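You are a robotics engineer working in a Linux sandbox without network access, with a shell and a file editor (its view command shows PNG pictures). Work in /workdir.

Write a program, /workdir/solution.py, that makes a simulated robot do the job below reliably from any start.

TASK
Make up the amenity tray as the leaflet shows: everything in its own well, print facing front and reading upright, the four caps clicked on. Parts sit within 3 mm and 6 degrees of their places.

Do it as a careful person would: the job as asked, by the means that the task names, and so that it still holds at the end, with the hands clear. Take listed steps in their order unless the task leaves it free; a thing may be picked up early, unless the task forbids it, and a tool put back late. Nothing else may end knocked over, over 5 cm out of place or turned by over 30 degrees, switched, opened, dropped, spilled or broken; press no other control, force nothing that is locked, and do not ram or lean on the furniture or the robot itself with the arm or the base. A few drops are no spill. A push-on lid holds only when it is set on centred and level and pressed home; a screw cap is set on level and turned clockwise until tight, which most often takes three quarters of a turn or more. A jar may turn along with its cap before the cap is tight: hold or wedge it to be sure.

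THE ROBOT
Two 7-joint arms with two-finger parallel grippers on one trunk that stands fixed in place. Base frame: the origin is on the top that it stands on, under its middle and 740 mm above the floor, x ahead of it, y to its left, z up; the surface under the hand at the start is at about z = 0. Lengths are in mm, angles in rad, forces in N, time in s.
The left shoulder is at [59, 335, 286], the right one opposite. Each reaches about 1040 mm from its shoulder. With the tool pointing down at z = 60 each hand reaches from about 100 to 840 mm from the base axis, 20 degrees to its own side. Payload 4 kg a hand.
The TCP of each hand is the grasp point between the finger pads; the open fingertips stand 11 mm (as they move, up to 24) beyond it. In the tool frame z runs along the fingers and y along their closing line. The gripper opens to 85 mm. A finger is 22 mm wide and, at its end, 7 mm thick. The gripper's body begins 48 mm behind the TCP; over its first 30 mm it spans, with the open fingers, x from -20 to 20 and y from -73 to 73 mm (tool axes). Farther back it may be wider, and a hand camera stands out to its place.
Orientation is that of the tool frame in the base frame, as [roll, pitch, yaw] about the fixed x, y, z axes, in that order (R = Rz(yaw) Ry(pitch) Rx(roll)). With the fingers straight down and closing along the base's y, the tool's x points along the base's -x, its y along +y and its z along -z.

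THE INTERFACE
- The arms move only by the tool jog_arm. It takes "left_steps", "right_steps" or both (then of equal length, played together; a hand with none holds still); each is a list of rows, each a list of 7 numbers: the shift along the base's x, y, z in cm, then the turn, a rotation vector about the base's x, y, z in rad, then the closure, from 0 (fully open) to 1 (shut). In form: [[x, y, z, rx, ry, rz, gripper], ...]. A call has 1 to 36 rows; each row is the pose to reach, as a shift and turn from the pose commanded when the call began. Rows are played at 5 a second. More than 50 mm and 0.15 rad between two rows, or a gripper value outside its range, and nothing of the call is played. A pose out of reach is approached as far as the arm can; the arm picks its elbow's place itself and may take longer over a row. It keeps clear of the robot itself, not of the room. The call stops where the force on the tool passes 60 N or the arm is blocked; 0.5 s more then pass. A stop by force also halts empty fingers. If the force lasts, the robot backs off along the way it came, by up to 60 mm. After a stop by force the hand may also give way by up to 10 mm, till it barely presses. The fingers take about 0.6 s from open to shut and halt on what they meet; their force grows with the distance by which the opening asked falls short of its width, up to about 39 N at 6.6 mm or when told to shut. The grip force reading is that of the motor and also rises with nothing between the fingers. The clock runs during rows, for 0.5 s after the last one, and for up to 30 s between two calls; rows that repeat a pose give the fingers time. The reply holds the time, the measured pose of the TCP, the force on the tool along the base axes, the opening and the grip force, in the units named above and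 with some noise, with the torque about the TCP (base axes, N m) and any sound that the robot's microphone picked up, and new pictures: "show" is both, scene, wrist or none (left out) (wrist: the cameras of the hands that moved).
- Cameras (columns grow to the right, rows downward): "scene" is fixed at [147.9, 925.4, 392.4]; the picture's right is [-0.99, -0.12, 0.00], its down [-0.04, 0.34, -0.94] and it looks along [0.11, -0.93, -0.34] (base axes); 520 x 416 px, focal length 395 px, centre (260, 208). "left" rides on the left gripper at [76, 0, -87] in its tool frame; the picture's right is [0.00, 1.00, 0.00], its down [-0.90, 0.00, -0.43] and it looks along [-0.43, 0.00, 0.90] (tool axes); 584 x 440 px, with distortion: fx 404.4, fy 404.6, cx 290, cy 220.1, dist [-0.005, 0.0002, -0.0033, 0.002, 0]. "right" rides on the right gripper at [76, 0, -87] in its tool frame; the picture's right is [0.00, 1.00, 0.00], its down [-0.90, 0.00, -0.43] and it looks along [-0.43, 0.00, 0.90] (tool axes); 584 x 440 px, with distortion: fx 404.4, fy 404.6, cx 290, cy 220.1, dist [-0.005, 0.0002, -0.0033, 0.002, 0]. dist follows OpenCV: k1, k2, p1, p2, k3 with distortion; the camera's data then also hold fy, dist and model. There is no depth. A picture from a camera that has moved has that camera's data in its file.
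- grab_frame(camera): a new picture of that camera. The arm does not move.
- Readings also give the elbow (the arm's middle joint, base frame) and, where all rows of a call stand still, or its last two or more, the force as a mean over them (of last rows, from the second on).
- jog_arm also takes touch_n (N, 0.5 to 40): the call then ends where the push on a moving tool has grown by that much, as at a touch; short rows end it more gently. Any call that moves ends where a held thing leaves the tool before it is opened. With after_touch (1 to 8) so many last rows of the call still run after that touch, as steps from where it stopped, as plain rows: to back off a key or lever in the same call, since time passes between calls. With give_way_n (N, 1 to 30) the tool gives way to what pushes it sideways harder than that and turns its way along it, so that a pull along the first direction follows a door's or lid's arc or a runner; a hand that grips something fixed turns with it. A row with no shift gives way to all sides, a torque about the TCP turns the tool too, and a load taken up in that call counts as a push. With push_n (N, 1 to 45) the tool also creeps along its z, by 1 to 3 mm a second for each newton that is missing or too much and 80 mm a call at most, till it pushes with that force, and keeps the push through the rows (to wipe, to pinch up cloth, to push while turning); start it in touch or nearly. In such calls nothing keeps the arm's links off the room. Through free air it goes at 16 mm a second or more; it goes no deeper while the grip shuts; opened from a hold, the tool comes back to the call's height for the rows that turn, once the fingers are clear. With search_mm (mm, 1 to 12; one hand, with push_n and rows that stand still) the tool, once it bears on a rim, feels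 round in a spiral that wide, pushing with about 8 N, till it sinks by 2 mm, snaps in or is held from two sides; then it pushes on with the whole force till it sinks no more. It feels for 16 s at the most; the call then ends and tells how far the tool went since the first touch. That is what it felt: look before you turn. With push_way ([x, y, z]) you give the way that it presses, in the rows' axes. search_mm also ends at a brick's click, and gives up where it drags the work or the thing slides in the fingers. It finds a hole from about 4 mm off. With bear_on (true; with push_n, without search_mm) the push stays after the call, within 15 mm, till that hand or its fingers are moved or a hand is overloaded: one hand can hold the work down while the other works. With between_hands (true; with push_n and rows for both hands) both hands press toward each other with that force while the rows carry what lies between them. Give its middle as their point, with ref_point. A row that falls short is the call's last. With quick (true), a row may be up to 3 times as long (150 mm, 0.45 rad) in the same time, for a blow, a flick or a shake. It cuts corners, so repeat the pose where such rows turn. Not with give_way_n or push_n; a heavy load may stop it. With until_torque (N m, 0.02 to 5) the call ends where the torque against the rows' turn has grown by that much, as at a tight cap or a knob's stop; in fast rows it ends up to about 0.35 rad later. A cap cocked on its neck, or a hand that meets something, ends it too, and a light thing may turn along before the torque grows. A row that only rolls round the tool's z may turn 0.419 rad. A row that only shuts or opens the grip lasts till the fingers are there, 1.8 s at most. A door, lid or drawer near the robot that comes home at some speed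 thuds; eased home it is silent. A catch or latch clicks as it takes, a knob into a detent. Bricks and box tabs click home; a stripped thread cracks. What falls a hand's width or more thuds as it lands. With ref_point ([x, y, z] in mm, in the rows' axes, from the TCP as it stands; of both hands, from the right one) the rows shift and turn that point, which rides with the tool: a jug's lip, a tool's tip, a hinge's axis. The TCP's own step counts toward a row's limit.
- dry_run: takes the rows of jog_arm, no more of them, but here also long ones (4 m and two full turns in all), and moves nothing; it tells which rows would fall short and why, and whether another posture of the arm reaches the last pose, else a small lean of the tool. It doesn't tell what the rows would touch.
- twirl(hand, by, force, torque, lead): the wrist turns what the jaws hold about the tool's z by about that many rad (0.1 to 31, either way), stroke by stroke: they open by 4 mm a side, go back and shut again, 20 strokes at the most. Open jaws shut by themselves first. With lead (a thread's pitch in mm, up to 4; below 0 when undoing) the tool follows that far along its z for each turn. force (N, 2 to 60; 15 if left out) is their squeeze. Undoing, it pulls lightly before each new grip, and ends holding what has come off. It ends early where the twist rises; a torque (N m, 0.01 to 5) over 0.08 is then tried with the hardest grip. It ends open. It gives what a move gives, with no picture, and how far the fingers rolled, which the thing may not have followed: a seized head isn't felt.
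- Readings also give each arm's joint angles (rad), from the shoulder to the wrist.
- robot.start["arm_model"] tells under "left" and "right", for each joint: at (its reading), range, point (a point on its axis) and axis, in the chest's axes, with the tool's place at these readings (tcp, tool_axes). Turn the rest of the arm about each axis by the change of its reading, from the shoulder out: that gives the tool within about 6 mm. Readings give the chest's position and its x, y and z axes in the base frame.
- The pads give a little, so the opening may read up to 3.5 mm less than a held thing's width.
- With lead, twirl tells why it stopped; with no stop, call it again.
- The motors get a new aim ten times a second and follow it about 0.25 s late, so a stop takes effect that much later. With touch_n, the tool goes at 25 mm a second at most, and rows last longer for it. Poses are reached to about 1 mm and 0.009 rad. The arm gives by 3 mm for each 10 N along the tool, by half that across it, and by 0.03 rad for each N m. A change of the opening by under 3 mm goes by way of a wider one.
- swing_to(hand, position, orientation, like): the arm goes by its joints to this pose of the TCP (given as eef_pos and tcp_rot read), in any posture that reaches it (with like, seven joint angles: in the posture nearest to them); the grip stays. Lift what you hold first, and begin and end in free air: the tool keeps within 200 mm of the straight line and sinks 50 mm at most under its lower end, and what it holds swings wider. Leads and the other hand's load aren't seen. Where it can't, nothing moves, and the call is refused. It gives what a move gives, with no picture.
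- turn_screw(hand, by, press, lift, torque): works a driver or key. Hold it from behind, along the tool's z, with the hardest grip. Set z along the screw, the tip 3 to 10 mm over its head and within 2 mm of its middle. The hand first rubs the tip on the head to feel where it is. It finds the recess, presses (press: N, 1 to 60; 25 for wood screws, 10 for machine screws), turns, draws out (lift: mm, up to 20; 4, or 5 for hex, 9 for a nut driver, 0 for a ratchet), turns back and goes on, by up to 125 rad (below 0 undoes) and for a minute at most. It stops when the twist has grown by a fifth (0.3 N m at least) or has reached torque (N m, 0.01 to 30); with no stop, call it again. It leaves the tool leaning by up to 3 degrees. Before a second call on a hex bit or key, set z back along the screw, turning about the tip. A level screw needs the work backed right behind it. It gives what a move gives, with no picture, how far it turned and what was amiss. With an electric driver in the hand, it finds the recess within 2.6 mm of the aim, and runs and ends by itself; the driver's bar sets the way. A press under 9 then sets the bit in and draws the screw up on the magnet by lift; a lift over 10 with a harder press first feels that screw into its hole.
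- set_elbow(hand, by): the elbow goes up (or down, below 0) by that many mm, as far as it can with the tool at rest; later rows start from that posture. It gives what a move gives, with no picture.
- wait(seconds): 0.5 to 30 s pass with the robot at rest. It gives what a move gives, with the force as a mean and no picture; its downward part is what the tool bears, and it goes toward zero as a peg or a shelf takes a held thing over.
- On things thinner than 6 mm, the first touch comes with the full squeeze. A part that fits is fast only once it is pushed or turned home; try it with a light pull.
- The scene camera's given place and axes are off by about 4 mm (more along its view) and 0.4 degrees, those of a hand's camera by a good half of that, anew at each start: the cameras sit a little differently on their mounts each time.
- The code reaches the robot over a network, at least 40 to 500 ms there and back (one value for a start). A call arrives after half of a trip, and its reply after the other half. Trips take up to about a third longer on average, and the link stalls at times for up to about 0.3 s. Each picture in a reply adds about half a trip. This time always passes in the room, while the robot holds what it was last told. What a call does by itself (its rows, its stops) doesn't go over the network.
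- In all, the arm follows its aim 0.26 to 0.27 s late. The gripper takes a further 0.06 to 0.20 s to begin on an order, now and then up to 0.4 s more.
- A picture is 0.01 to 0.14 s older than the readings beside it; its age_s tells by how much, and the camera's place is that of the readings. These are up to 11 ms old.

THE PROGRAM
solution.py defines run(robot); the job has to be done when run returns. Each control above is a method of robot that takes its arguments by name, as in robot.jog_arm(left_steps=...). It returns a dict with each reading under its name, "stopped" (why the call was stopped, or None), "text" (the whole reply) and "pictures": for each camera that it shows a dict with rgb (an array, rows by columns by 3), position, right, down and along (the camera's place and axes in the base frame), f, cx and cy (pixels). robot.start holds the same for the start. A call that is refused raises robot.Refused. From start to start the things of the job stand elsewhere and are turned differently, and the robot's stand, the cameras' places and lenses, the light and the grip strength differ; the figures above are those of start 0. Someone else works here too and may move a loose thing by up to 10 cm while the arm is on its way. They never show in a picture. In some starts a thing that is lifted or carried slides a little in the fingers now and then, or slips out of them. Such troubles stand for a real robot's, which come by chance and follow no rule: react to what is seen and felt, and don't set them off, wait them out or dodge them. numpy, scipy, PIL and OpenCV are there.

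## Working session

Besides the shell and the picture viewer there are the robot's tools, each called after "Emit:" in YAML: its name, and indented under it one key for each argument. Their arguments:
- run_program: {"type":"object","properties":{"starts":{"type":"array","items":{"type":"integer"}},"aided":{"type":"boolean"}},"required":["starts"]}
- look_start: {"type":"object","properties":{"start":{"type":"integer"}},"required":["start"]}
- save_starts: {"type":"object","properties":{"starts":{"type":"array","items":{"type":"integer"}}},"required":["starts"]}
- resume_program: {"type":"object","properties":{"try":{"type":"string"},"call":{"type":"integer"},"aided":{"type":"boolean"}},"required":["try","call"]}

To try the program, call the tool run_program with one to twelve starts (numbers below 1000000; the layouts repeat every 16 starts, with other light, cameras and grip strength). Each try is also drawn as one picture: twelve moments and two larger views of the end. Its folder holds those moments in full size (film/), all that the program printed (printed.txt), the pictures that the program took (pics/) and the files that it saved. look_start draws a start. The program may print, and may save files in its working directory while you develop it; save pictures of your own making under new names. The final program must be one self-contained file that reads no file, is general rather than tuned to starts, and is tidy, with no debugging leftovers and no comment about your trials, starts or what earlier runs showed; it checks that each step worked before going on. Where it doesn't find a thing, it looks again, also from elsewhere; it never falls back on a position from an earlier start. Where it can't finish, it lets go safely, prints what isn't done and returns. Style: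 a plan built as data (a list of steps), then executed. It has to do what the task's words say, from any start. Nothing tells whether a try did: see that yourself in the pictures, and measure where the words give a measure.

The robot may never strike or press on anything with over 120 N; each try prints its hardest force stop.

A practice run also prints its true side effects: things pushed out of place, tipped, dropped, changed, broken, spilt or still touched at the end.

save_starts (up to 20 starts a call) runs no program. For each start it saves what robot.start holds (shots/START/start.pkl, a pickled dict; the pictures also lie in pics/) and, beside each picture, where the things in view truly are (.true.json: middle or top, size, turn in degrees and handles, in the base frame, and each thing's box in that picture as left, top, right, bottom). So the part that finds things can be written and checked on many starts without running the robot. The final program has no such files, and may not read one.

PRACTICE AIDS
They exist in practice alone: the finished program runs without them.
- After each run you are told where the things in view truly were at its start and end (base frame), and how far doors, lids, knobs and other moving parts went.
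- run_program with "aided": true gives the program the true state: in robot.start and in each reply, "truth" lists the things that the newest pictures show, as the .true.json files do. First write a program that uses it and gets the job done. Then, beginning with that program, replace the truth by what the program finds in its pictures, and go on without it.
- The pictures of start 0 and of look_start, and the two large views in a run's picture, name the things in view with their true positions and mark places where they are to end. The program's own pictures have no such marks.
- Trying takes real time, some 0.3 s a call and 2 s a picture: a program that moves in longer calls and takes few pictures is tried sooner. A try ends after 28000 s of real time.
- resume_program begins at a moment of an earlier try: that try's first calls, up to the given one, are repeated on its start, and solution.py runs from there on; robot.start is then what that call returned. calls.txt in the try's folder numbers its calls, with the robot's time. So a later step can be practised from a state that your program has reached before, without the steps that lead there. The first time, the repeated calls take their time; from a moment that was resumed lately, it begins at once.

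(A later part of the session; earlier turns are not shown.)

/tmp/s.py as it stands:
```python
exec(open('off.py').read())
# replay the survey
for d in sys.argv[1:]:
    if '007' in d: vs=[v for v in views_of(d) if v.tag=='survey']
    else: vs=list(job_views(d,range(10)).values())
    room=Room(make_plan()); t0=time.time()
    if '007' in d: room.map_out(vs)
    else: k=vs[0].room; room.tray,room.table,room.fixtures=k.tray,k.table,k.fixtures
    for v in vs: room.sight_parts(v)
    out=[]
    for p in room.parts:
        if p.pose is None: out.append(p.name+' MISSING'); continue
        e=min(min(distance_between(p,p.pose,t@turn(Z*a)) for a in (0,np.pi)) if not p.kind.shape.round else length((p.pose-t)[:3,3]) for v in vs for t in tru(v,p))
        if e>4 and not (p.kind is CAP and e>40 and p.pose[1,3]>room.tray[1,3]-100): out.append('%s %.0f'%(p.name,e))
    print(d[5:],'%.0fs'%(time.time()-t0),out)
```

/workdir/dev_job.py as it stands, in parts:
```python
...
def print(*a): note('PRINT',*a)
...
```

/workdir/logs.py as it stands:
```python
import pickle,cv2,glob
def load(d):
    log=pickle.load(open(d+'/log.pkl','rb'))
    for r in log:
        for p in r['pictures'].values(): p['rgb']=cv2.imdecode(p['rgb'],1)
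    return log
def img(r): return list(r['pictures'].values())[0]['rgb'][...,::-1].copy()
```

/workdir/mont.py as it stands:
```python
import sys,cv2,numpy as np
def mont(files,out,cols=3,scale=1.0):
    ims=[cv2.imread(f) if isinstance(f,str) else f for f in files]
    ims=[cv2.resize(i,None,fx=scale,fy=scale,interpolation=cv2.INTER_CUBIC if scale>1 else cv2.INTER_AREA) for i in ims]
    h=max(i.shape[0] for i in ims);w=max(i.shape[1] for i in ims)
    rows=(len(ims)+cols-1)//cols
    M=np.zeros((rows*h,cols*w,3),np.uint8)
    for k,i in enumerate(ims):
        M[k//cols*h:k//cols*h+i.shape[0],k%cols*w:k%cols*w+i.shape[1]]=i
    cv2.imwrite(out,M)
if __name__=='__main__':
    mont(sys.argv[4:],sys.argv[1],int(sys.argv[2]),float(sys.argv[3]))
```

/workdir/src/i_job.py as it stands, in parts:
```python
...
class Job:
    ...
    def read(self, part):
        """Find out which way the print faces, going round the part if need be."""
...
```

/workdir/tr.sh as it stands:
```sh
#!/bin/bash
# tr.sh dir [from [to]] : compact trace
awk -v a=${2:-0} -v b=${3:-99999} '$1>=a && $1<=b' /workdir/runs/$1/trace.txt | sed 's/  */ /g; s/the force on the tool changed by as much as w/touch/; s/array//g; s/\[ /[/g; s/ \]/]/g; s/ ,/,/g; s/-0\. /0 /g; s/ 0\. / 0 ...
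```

Emit:
run_program:
  starts: [0,2,3,4,5,6,7,8]
  aided: true

```text
start 0: the program ran to its end; ended at 759 s after 463 calls; force stops 0; side effects: none; picture: runs/010_start0/film.png
truly, at the start (base frame, mm): amenity tray middle [342.0, -40.0, 9.0], turned -81.0 degrees; little shampoo bottle middle [516.0, 311.0, 36.0], turned 110.0 degrees; little conditioner bottle middle [355.0, 256.0, 36.0], turned 151.0 degrees; little bath gel bottle middle [442.0, 363.0, 36.0], turned 28.0 degrees; little body lotion bottle middle [508.0, 148.0, 36.0], turned -101.0 degrees; tooth glass middle [578.0, -282.0, 43.0], turned -180.0 degrees; tooth glass middle [572.0, -421.0, 43.0], turned 164.0 degrees; blue dental kit middle [592.0, 320.0, 13.0], turned 107.0 degrees; white dental kit middle [177.0, 371.0, 13.0], turned 93.0 degrees; shower cap box middle [109.0, -541.0, 28.0], turned 54.0 degrees; cotton pads box middle [228.0, -495.0, 28.0], turned -149.0 degrees; china soap dish middle [199.0, -318.0, 13.0], turned -56.0 degrees; yellow soap middle [355.0, -397.0, 11.0], turned -141.0 degrees; welcome card middle [504.0, -189.0, 38.0], turned -87.0 degrees; little black cap middle [242.0, 275.0, 8.0], turned 89.0 degrees; little black cap middle [430.0, 227.0, 8.0], turned 87.0 degrees
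truly, at the end (base frame, mm): amenity tray middle [342.0, -40.0, 9.0], turned -81.0 degrees; little shampoo bottle middle [372.0, 137.0, 42.0], turned -81.0 degrees; little conditioner bottle middle [380.0, 91.0, 42.0], turned -82.0 degrees; little bath gel bottle middle [387.0, 45.0, 42.0], turned -77.0 degrees; little body lotion bottle middle [394.0, 0.0, 42.0], turned -81.0 degrees; tooth glass middle [405.0, -115.0, 49.0], turned -142.0 degrees; tooth glass middle [415.0, -186.0, 49.0], turned 160.0 degrees; blue dental kit middle [313.0, 57.0, 19.0], turned -81.0 degrees; white dental kit middle [282.0, 228.0, 12.0], turned 23.0 degrees; shower cap box middle [346.0, -192.0, 34.0], turned -81.0 degrees; cotton pads box middle [299.0, -198.0, 34.0], turned -81.0 degrees; china soap dish middle [310.0, -101.0, 19.0], turned 99.0 degrees; yellow soap middle [355.0, -397.0, 11.0], turned -141.0 degrees; welcome card middle [411.0, -51.0, 41.0], turned -81.0 degrees; little black cap middle [394.0, 0.0, 75.0], turned 98.0 degrees; little black cap middle [372.0, 137.0, 75.0], turned 126.0 degrees

start 2: the program ran to its end; ended at 917 s after 464 calls; force stops 0; side effects: none; picture: runs/010_start2/film.png
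truly, at the start (base frame, mm): amenity tray middle [320.0, -100.0, 9.0], turned -90.0 degrees; little shampoo bottle middle [304.0, 151.0, 36.0], turned 33.0 degrees; little conditioner bottle middle [479.0, -14.0, 36.0], turned -87.0 degrees; little bath gel bottle middle [413.0, 140.0, 36.0], turned -105.0 degrees; little body lotion bottle middle [162.0, -57.0, 36.0], turned 64.0 degrees; tooth glass middle [532.0, -442.0, 43.0], turned -173.0 degrees; tooth glass middle [109.0, -420.0, 43.0], turned 178.0 degrees; blue dental kit middle [576.0, 182.0, 13.0], turned -161.0 degrees; white dental kit middle [581.0, 358.0, 13.0], turned 152.0 degrees; shower cap box middle [361.0, -376.0, 28.0], turned 124.0 degrees; cotton pads box middle [360.0, -499.0, 28.0], turned -84.0 degrees; china soap dish middle [274.0, -386.0, 13.0], turned -29.0 degrees; yellow soap middle [439.0, -394.0, 11.0], turned 91.0 degrees; welcome card middle [483.0, -176.0, 38.0], turned -99.0 degrees; little black cap middle [244.0, 162.0, 8.0], turned -35.0 degrees; little black cap middle [280.0, 297.0, 8.0], turned 111.0 degrees
truly, at the end (base frame, mm): amenity tray middle [320.0, -100.0, 9.0], turned -90.0 degrees; little shampoo bottle middle [379.0, 70.0, 42.0], turned -89.0 degrees; little conditioner bottle middle [379.0, 24.0, 42.0], turned -91.0 degrees; little bath gel bottle middle [378.0, -23.0, 42.0], turned -90.0 degrees; little body lotion bottle middle [378.0, -68.0, 42.0], turned -90.0 degrees; tooth glass middle [371.0, -184.0, 49.0], turned -125.0 degrees; tooth glass middle [369.0, -256.0, 49.0], turned 133.0 degrees; blue dental kit middle [309.0, -1.0, 19.0], turned -90.0 degrees; white dental kit middle [256.0, 1.0, 19.0], turned -90.0 degrees; shower cap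 box middle [302.0, -249.0, 34.0], turned -90.0 degrees; cotton pads box middle [252.0, -249.0, 34.0], turned -91.0 degrees; china soap dish middle [278.0, -154.0, 19.0], turned -90.0 degrees; yellow soap middle [277.0, -154.0, 33.0], turned -90.0 degrees; welcome card middle [386.0, -119.0, 41.0], turned -90.0 degrees; little black cap middle [378.0, -68.0, 76.0], turned -39.0 degrees; little black cap middle [379.0, 24.0, 75.0], turned -9.0 degrees

start 3: the program ran to its end; ended at 174 s after 206 calls; force stops 0; side effects: none; picture: runs/010_start3/film.png
truly, at the start (base frame, mm): amenity tray middle [270.0, -66.0, 9.0], turned 101.0 degrees; little shampoo bottle middle [273.0, 458.0, 36.0], turned 166.0 degrees; little conditioner bottle middle [320.0, 234.0, 36.0], turned 115.0 degrees; little bath gel bottle middle [435.0, 250.0, 36.0], turned -173.0 degrees; little body lotion bottle middle [384.0, 187.0, 36.0], turned -139.0 degrees; tooth glass middle [475.0, -253.0, 43.0], turned -177.0 degrees; tooth glass middle [575.0, -346.0, 43.0], turned 139.0 degrees; blue dental kit middle [577.0, 296.0, 13.0], turned 84.0 degrees; white dental kit middle [185.0, 330.0, 13.0], turned 80.0 degrees; shower cap box middle [290.0, -387.0, 28.0], turned -134.0 degrees; cotton pads box middle [398.0, -501.0, 28.0], turned -21.0 degrees; china soap dish middle [379.0, -413.0, 13.0], turned 105.0 degrees; yellow soap middle [207.0, -530.0, 11.0], turned 164.0 degrees; welcome card middle [454.0, -142.0, 38.0], turned -115.0 degrees; little black cap middle [368.0, 262.0, 8.0], turned -83.0 degrees; little black cap middle [380.0, 341.0, 8.0], turned -77.0 degrees
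truly, at the end (base frame, mm): amenity tray middle [270.0, -66.0, 9.0], turned 101.0 degrees; little shampoo bottle middle [273.0, 458.0, 36.0], turned 166.0 degrees; little conditioner bottle middle [320.0, 234.0, 36.0], turned 115.0 degrees; little bath gel bottle middle [435.0, 250.0, 36.0], turned -173.0 degrees; little body lotion bottle middle [384.0, 187.0, 36.0], turned -139.0 degrees; tooth glass middle [475.0, -253.0, 43.0], turned -177.0 degrees; tooth glass middle [575.0, -346.0, 43.0], turned 139.0 degrees; blue dental kit middle [577.0, 296.0, 13.0], turned 84.0 degrees; white dental kit middle [185.0, 330.0, 13.0], turned 80.0 degrees; shower cap box middle [290.0, -387.0, 28.0], turned -134.0 degrees; cotton pads box middle [398.0, -501.0, 28.0], turned -21.0 degrees; china soap dish middle [379.0, -413.0, 13.0], turned 105.0 degrees; yellow soap middle [207.0, -530.0, 11.0], turned 164.0 degrees; welcome card middle [454.0, -142.0, 38.0], turned -115.0 degrees; little black cap middle [368.0, 262.0, 8.0], turned -83.0 degrees; little black cap middle [380.0, 341.0, 8.0], turned -77.0 degrees
CRASH Refused('row 1 steps farther than a row can; nothing moved')

start 4: the program ran to its end; ended at 844 s after 450 calls; force stops 0; side effects: none; picture: runs/010_start4/film.png
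truly, at the start (base frame, mm): amenity tray middle [320.0, 50.0, 9.0], turned -90.0 degrees; little shampoo bottle middle [95.0, 176.0, 36.0], turned 100.0 degrees; little conditioner bottle middle [243.0, 329.0, 36.0], turned -74.0 degrees; little bath gel bottle middle [502.0, 170.0, 36.0], turned -138.0 degrees; little body lotion bottle middle [508.0, 482.0, 36.0], turned -49.0 degrees; tooth glass middle [560.0, -189.0, 43.0], turned 3.0 degrees; tooth glass middle [662.0, -241.0, 43.0], turned 164.0 degrees; blue dental kit middle [423.0, 406.0, 13.0], turned 87.0 degrees; white dental kit middle [347.0, 281.0, 13.0], turned 179.0 degrees; cotton pads box middle [287.0, -454.0, 28.0], turned -12.0 degrees; china soap dish middle [177.0, -211.0, 13.0], turned 162.0 degrees; yellow soap middle [468.0, -432.0, 11.0], turned 146.0 degrees; welcome card middle [479.0, 19.0, 38.0], turned -111.0 degrees; little black cap middle [200.0, 434.0, 8.0], turned 52.0 degrees; little black cap middle [359.0, 407.0, 8.0], turned 87.0 degrees; little black cap middle [269.0, 531.0, 8.0], turned 131.0 degrees
truly, at the end (base frame, mm): amenity tray middle [320.0, 50.0, 9.0], turned -90.0 degrees; little shampoo bottle middle [95.0, 175.0, 36.0], turned 101.0 degrees; little conditioner bottle middle [243.0, 329.0, 36.0], turned -74.0 degrees; little bath gel bottle middle [379.0, 128.0, 42.0], turned -92.0 degrees; little body lotion bottle middle [378.0, 82.0, 42.0], turned -83.0 degrees; tooth glass middle [371.0, -33.0, 49.0], turned -41.0 degrees; tooth glass middle [371.0, -105.0, 49.0], turned -166.0 degrees; blue dental kit middle [307.0, 150.0, 19.0], turned -90.0 degrees; white dental kit middle [255.0, 151.0, 19.0], turned -90.0 degrees; shower cap box middle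 [303.0, -101.0, 34.0], turned -90.0 degrees; cotton pads box middle [252.0, -101.0, 34.0], turned -90.0 degrees; china soap dish middle [279.0, -5.0, 19.0], turned -90.0 degrees; yellow soap middle [277.0, -4.0, 33.0], turned -91.0 degrees; welcome card middle [386.0, 30.0, 41.0], turned -90.0 degrees; little black cap middle [378.0, 82.0, 75.0], turned -56.0 degrees; little black cap middle [359.0, 407.0, 8.0], turned 87.0 degrees

start 5: the program ran to its end; ended at 856 s after 416 calls; force stops 0; side effects: kit shower broken; kit cotton broken; picture: runs/010_start5/film.png
truly, at the start (base frame, mm): amenity tray middle [320.0, -50.0, 9.0], turned -90.0 degrees; little shampoo bottle middle [670.0, 281.0, 36.0], turned -58.0 degrees; little conditioner bottle middle [188.0, 423.0, 36.0], turned -130.0 degrees; little bath gel bottle middle [420.0, 397.0, 36.0], turned 79.0 degrees; little body lotion bottle middle [181.0, 32.0, 36.0], turned 61.0 degrees; tooth glass middle [461.0, -414.0, 43.0], turned 86.0 degrees; tooth glass middle [544.0, -274.0, 43.0], turned -164.0 degrees; blue dental kit middle [555.0, 371.0, 13.0], turned -107.0 degrees; white dental kit middle [387.0, 246.0, 13.0], turned -133.0 degrees; shower cap box middle [140.0, -418.0, 28.0], turned -107.0 degrees; cotton pads box middle [179.0, -302.0, 28.0], turned -50.0 degrees; china soap dish middle [285.0, -347.0, 13.0], turned -4.0 degrees; yellow soap middle [344.0, -572.0, 11.0], turned -86.0 degrees; welcome card middle [498.0, -163.0, 38.0], turned -100.0 degrees; little black cap middle [259.0, 336.0, 8.0], turned 54.0 degrees; little black cap middle [345.0, 351.0, 8.0], turned 95.0 degrees
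truly, at the end (base frame, mm): amenity tray middle [320.0, -50.0, 9.0], turned -90.0 degrees; little shampoo bottle middle [670.0, 281.0, 36.0], turned -58.0 degrees; little conditioner bottle middle [378.0, 75.0, 42.0], turned -89.0 degrees; little bath gel bottle middle [379.0, 28.0, 42.0], turned -90.0 degrees; little body lotion bottle middle [379.0, -17.0, 42.0], turned -89.0 degrees; tooth glass middle [370.0, -207.0, 49.0], turned 86.0 degrees; tooth glass middle [372.0, -134.0, 49.0], turned 166.0 degrees; blue dental kit middle [307.0, 50.0, 19.0], turned -90.0 degrees; white dental kit middle [254.0, 51.0, 19.0], turned -90.0 degrees; shower cap box middle [140.0, -413.0, 28.0], turned -105.0 degrees; cotton pads box middle [174.0, -300.0, 28.0], turned -49.0 degrees; china soap dish middle [277.0, -104.0, 19.0], turned 90.0 degrees; yellow soap middle [277.0, -105.0, 33.0], turned 90.0 degrees; welcome card middle [386.0, -69.0, 41.0], turned -89.0 degrees; little black cap middle [379.0, 28.0, 75.0], turned -66.0 degrees; little black cap middle [345.0, 351.0, 8.0], turned 95.0 degrees

start 6: the program ran to its end; ended at 704 s after 378 calls; force stops 0; side effects: none; picture: runs/010_start6/film.png
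truly, at the start (base frame, mm): amenity tray middle [294.0, -162.0, 9.0], turned -92.0 degrees; little conditioner bottle middle [515.0, 322.0, 36.0], turned 82.0 degrees; little bath gel bottle middle [108.0, 254.0, 36.0], turned 77.0 degrees; little body lotion bottle middle [441.0, -42.0, 36.0], turned -118.0 degrees; tooth glass middle [206.0, -605.0, 43.0], turned -22.0 degrees; tooth glass middle [582.0, -548.0, 43.0], turned -6.0 degrees; blue dental kit middle [196.0, 143.0, 13.0], turned -142.0 degrees; white dental kit middle [398.0, 175.0, 13.0], turned -69.0 degrees; shower cap box middle [149.0, -385.0, 28.0], turned 35.0 degrees; cotton pads box middle [321.0, -615.0, 28.0], turned -132.0 degrees; china soap dish middle [480.0, -433.0, 13.0], turned 46.0 degrees; yellow soap middle [260.0, -451.0, 11.0], turned 116.0 degrees; welcome card middle [444.0, -185.0, 38.0], turned -112.0 degrees; leaflet middle [589.0, -130.0, 133.0], turned -90.0 degrees; card block middle [444.0, -185.0, 7.0], turned -112.0 degrees
truly, at the end (base frame, mm): amenity tray middle [294.0, -162.0, 9.0], turned -92.0 degrees; little shampoo bottle middle [356.0, 6.0, 42.0], turned -92.0 degrees; little conditioner bottle middle [355.0, -40.0, 42.0], turned -92.0 degrees; little bath gel bottle middle [108.0, 254.0, 36.0], turned 77.0 degrees; little body lotion bottle middle [352.0, -132.0, 42.0], turned -92.0 degrees; tooth glass middle [341.0, -320.0, 49.0], turned -23.0 degrees; tooth glass middle [342.0, -249.0, 49.0], turned 21.0 degrees; blue dental kit middle [284.0, -63.0, 19.0], turned -92.0 degrees; white dental kit middle [229.0, -61.0, 29.0], turned -92.0 degrees; shower cap box middle [149.0, -385.0, 28.0], turned 35.0 degrees; cotton pads box middle [222.0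, -309.0, 34.0], turned -92.0 degrees; china soap dish middle [250.0, -216.0, 19.0], turned 88.0 degrees; yellow soap middle [252.0, -217.0, 33.0], turned 88.0 degrees; welcome card middle [359.0, -185.0, 41.0], turned -92.0 degrees; little black cap middle [355.0, -39.0, 76.0], turned -122.0 degrees; little black cap middle [356.0, 6.0, 75.0], turned 105.0 degrees

start 7: the program ran to its end; ended at 737 s after 415 calls; force stops 0; side effects: kit shower broken; kit cotton broken; picture: runs/010_start7/film.png
truly, at the start (base frame, mm): amenity tray middle [347.0, -121.0, 9.0], turned -92.0 degrees; little shampoo bottle middle [419.0, 251.0, 36.0], turned -174.0 degrees; little conditioner bottle middle [495.0, 358.0, 36.0], turned -133.0 degrees; little bath gel bottle middle [484.0, -43.0, 36.0], turned -52.0 degrees; little body lotion bottle middle [209.0, 372.0, 36.0], turned 32.0 degrees; tooth glass middle [470.0, -574.0, 43.0], turned -102.0 degrees; tooth glass middle [275.0, -631.0, 43.0], turned -110.0 degrees; blue dental kit middle [659.0, 70.0, 13.0], turned -40.0 degrees; white dental kit middle [437.0, 143.0, 13.0], turned 173.0 degrees; shower cap box middle [206.0, -525.0, 28.0], turned 176.0 degrees; cotton pads box middle [471.0, -457.0, 28.0], turned 57.0 degrees; china soap dish middle [307.0, -521.0, 13.0], turned 103.0 degrees; yellow soap middle [299.0, -384.0, 11.0], turned 180.0 degrees; welcome card middle [507.0, -190.0, 38.0], turned -86.0 degrees; little black cap middle [168.0, 225.0, 8.0], turned 119.0 degrees; card block middle [507.0, -190.0, 7.0], turned -86.0 degrees
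truly, at the end (base frame, mm): amenity tray middle [347.0, -121.0, 9.0], turned -92.0 degrees; little shampoo bottle middle [410.0, 47.0, 42.0], turned -90.0 degrees; little conditioner bottle middle [408.0, 2.0, 42.0], turned -91.0 degrees; little bath gel bottle middle [408.0, -45.0, 42.0], turned -91.0 degrees; little body lotion bottle middle [406.0, -91.0, 42.0], turned -92.0 degrees; tooth glass middle [394.0, -208.0, 49.0], turned -43.0 degrees; tooth glass middle [394.0, -279.0, 49.0], turned -112.0 degrees; blue dental kit middle [337.0, -20.0, 19.0], turned -92.0 degrees; white dental kit middle [286.0, -19.0, 19.0], turned -91.0 degrees; shower cap box middle [206.0, -524.0, 28.0], turned 177.0 degrees; cotton pads box middle [273.0, -270.0, 34.0], turned -91.0 degrees; china soap dish middle [304.0, -175.0, 19.0], turned 88.0 degrees; yellow soap middle [304.0, -175.0, 33.0], turned -92.0 degrees; welcome card middle [412.0, -144.0, 41.0], turned -91.0 degrees; little black cap middle [406.0, -91.0, 75.0], turned 61.0 degrees; little black cap middle [410.0, 47.0, 75.0], turned 109.0 degrees

start 8: the program ran to its end; ended at 836 s after 513 calls; force stops 0; side effects: none; picture: runs/010_start8/film.png
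truly, at the start (base frame, mm): amenity tray middle [337.0, -76.0, 9.0], turned -93.0 degrees; little shampoo bottle middle [481.0, 19.0, 36.0], turned -126.0 degrees; little conditioner bottle middle [497.0, 269.0, 36.0], turned -146.0 degrees; little bath gel bottle middle [371.0, 227.0, 36.0], turned 80.0 degrees; little body lotion bottle middle [482.0, 88.0, 36.0], turned 58.0 degrees; tooth glass middle [532.0, -302.0, 43.0], turned -176.0 degrees; tooth glass middle [78.0, -486.0, 43.0], turned 14.0 degrees; blue dental kit middle [566.0, 313.0, 13.0], turned 90.0 degrees; white dental kit middle [145.0, 136.0, 13.0], turned 87.0 degrees; shower cap box middle [92.0, -237.0, 28.0], turned 118.0 degrees; cotton pads box middle [210.0, -371.0, 28.0], turned -130.0 degrees; china soap dish middle [367.0, -384.0, 13.0], turned 66.0 degrees; yellow soap middle [324.0, -554.0, 11.0], turned 32.0 degrees; welcome card middle [499.0, -203.0, 38.0], turned -91.0 degrees; little black cap middle [201.0, 207.0, 8.0], turned -122.0 degrees; little black cap middle [239.0, 284.0, 8.0], turned -14.0 degrees
truly, at the end (base frame, mm): amenity tray middle [337.0, -76.0, 9.0], turned -93.0 degrees; little shampoo bottle middle [403.0, 90.0, 42.0], turned -94.0 degrees; little conditioner bottle middle [400.0, 46.0, 42.0], turned -95.0 degrees; little bath gel bottle middle [399.0, -2.0, 42.0], turned -95.0 degrees; little body lotion bottle middle [397.0, -48.0, 42.0], turned -92.0 degrees; tooth glass middle [382.0, -165.0, 49.0], turned -149.0 degrees; tooth glass middle [378.0, -235.0, 50.0], turned 26.0 degrees; blue dental kit middle [329.0, 24.0, 19.0], turned -93.0 degrees; white dental kit middle [277.0, 27.0, 19.0], turned -93.0 degrees; shower cap box middle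 [92.0, -237.0, 28.0], turned 118.0 degrees; cotton pads box middle [261.0, -223.0, 34.0], turned -93.0 degrees; china soap dish middle [291.0, -128.0, 19.0], turned -93.0 degrees; yellow soap middle [292.0, -128.0, 33.0], turned -93.0 degrees; welcome card middle [400.0, -99.0, 41.0], turned -93.0 degrees; little black cap middle [396.0, -48.0, 76.0], turned -60.0 degrees; little black cap middle [400.0, 46.0, 75.0], turned -18.0 degrees
```

```bash
cd /workdir
for s in 0 2 3 4 5 6 7 8; do echo "--- $s: $(./tr.sh 010_start$s | grep -o 'missing.*')"; ./tr.sh 010_start$s | grep -E 'PRINT|DROP|LANDED|CRASH' | sed "s/'size.*'yaw'/yaw/; s/, 'box.*//; s/; the commanded.*//" | uniq -f2 | cut -c1-150 | head -12; done; grep -A30 CRASH runs/010_start3/trace.txt | grep -A1 'line' | tail -12
python3 - <<'E'
exec(open('off.py').read())
for d in sorted(glob.glob('runs/010*')):
    log=pickle.load(open(d+'/log.pkl','rb'))
    print(d[-2:],' '.join('%s:%.1f/%.0f'%(r['in_hand'][:4],r[s+'_width'],r[s+'_finger_force']) for r in log[1:] if r.get('in_hand') and any(k in r['in_hand'] for k in('box','kit','card','soap','left')) for s in r['pictures']))
E
```

```text
--- 0: missing []
 337 72 PRINT white dental kit: stopped in row 24 (left hand): the held thing left the tool
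 337 72 DROP at [229.92 197.58 176.84] w 0.00
 340 73 LANDED {'name': 'white dental kit', 'centre': [282.0, 228.0, 12.0], yaw: 23.0, 'tilt': 90, 'foot_top_z': [0.0, 24.0]}
 379 80 PRINT yellow soap: the fingers closed to 0.1 mm
 391 82 PRINT yellow soap: the fingers closed to 0.0 mm
 403 84 PRINT yellow soap: the fingers closed to 0.3 mm
--- 2: missing []
 261 61 PRINT left glass: the fingers closed to 0.0 mm
--- 3: missing []
 205 21 CRASH Traceback (most recent call last):
--- 4: missing []
 68 21 PRINT shampoo: the right hand has no clear way
 68 21 DROP at [93.57 177.6 55.4] w 29.90
 71 22 LANDED {'name': 'little shampoo bottle', 'centre': [95.0, 177.0, 36.0], yaw: 101.0, 'tilt': 0, 'foot_top_z': [0.0, 72.0]}
 98 29 PRINT conditioner: it is no longer where it was
 128 35 PRINT conditioner: the right hand has no clear way
 128 35 DROP at [92.68 178.75 56.2] w 29.80
 131 36 LANDED {'name': 'little conditioner bottle', 'centre': [243.0, 329.0, 36.0], yaw: -74.0, 'tilt': 0, 'foot_top_z': [0.0, 72.0]}
--- 5: missing []
 58 20 PRINT shampoo: the left hand has no clear way
 243 59 PRINT right glass: the fingers closed to 0.1 mm
 360 80 PRINT shower cap box: the fingers closed to 45.2 mm
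 368 82 PRINT shower cap box: the fingers closed to 44.3 mm
 377 84 PRINT shower cap box: the fingers closed to 43.1 mm
 392 87 PRINT cotton pads box: the fingers closed to 45.7 mm
 402 89 PRINT cotton pads box: the fingers closed to 44.6 mm
 411 91 PRINT cotton pads box: the fingers closed to 44.1 mm
--- 6: missing []
 111 32 PRINT bath gel: no hand can get at it
 294 68 PRINT white dental kit: the tray is not where it was
 294 68 DROP at [234.96 -61.5 151.91] w 23.80
 297 69 LANDED {'name': 'white dental kit', 'centre': [229.0, -61.0, 29.0], yaw: -92.0, 'tilt': 25, 'foot_top_z': [8.0, 51.0]}
 350 80 PRINT shower cap box: no hand can get at it
--- 7: missing []
 324 76 PRINT soap dish: the fingers met something on the way
 367 85 PRINT shower cap box: the fingers closed to 48.2 mm
 376 87 PRINT shower cap box: the fingers closed to 47.6 mm
 385 89 PRINT shower cap box: the fingers closed to 47.3 mm
--- 8: missing []
 448 84 PRINT shower cap box: the left hand has no clear way
 448 84 DROP at [90.91 -237.16 47.83] w 50.80
 451 85 LANDED {'name': 'shower cap box', 'centre': [92.0, -237.0, 28.0], yaw: 118.0, 'tilt': 0, 'foot_top_z': [0.0, 56.0]}
    arm.settle(tool, Z * fingertip(width), within=0.9)
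--
  File "solution.py", line 934, in settle
    self.follow([shift(*(pivot + 0.7 * miss)) @ turn(0.7 * twist) @ shift(*-pivot) @ self.aim])
--
  File "solution.py", line 1427, in g
    r=f(*a,**k)
  File "solution.py", line 911, in follow
    self.reply = self.robot.jog_arm(**{f"{self.side}_steps": rows[:count]}, **({} if poses else options))
--
  File "solution.py", line 1405, in f
    r=getattr(s.robot,k)(**kw); s.n+=1; s.note(r); return r
t0 welc:3.0/34 left:55.0/38 blue:22.6/38 soap:55.8/38 show:17.0/39 cott:17.0/39 cott:17.0/39
t2 welc:3.0/18 left:55.0/22 blue:23.8/23 whit:23.6/23 whit:23.6/22 soap:55.9/22 yell:41.9/23 show:50.7/22 show:50.7/23 cott:50.8/22
t3 
t4 welc:2.7/15 left:55.3/21 blue:23.4/21 whit:23.5/22 whit:23.5/21 soap:55.8/21 yell:42.0/21 show:50.9/20 show:50.9/20 cott:19.8/21
t5 welc:2.8/39 left:55.0/45 blue:21.6/45 whit:21.7/45 whit:21.7/45 soap:56.0/44 yell:42.4/45
t6 welc:2.8/27 left:55.2/32 blue:23.7/32 whit:23.8/32 whit:23.8/32 soap:56.1/32 yell:41.9/32 cott:50.7/32
t7 welc:2.6/37 left:54.5/42 blue:22.8/42 whit:22.7/43 soap:56.2/42 yell:41.8/42 cott:16.6/43
t8 welc:2.8/21 left:54.4/26 blue:23.8/26 whit:23.5/26 whit:23.5/26 soap:56.1/26 yell:42.0/26 cott:19.8/26
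```

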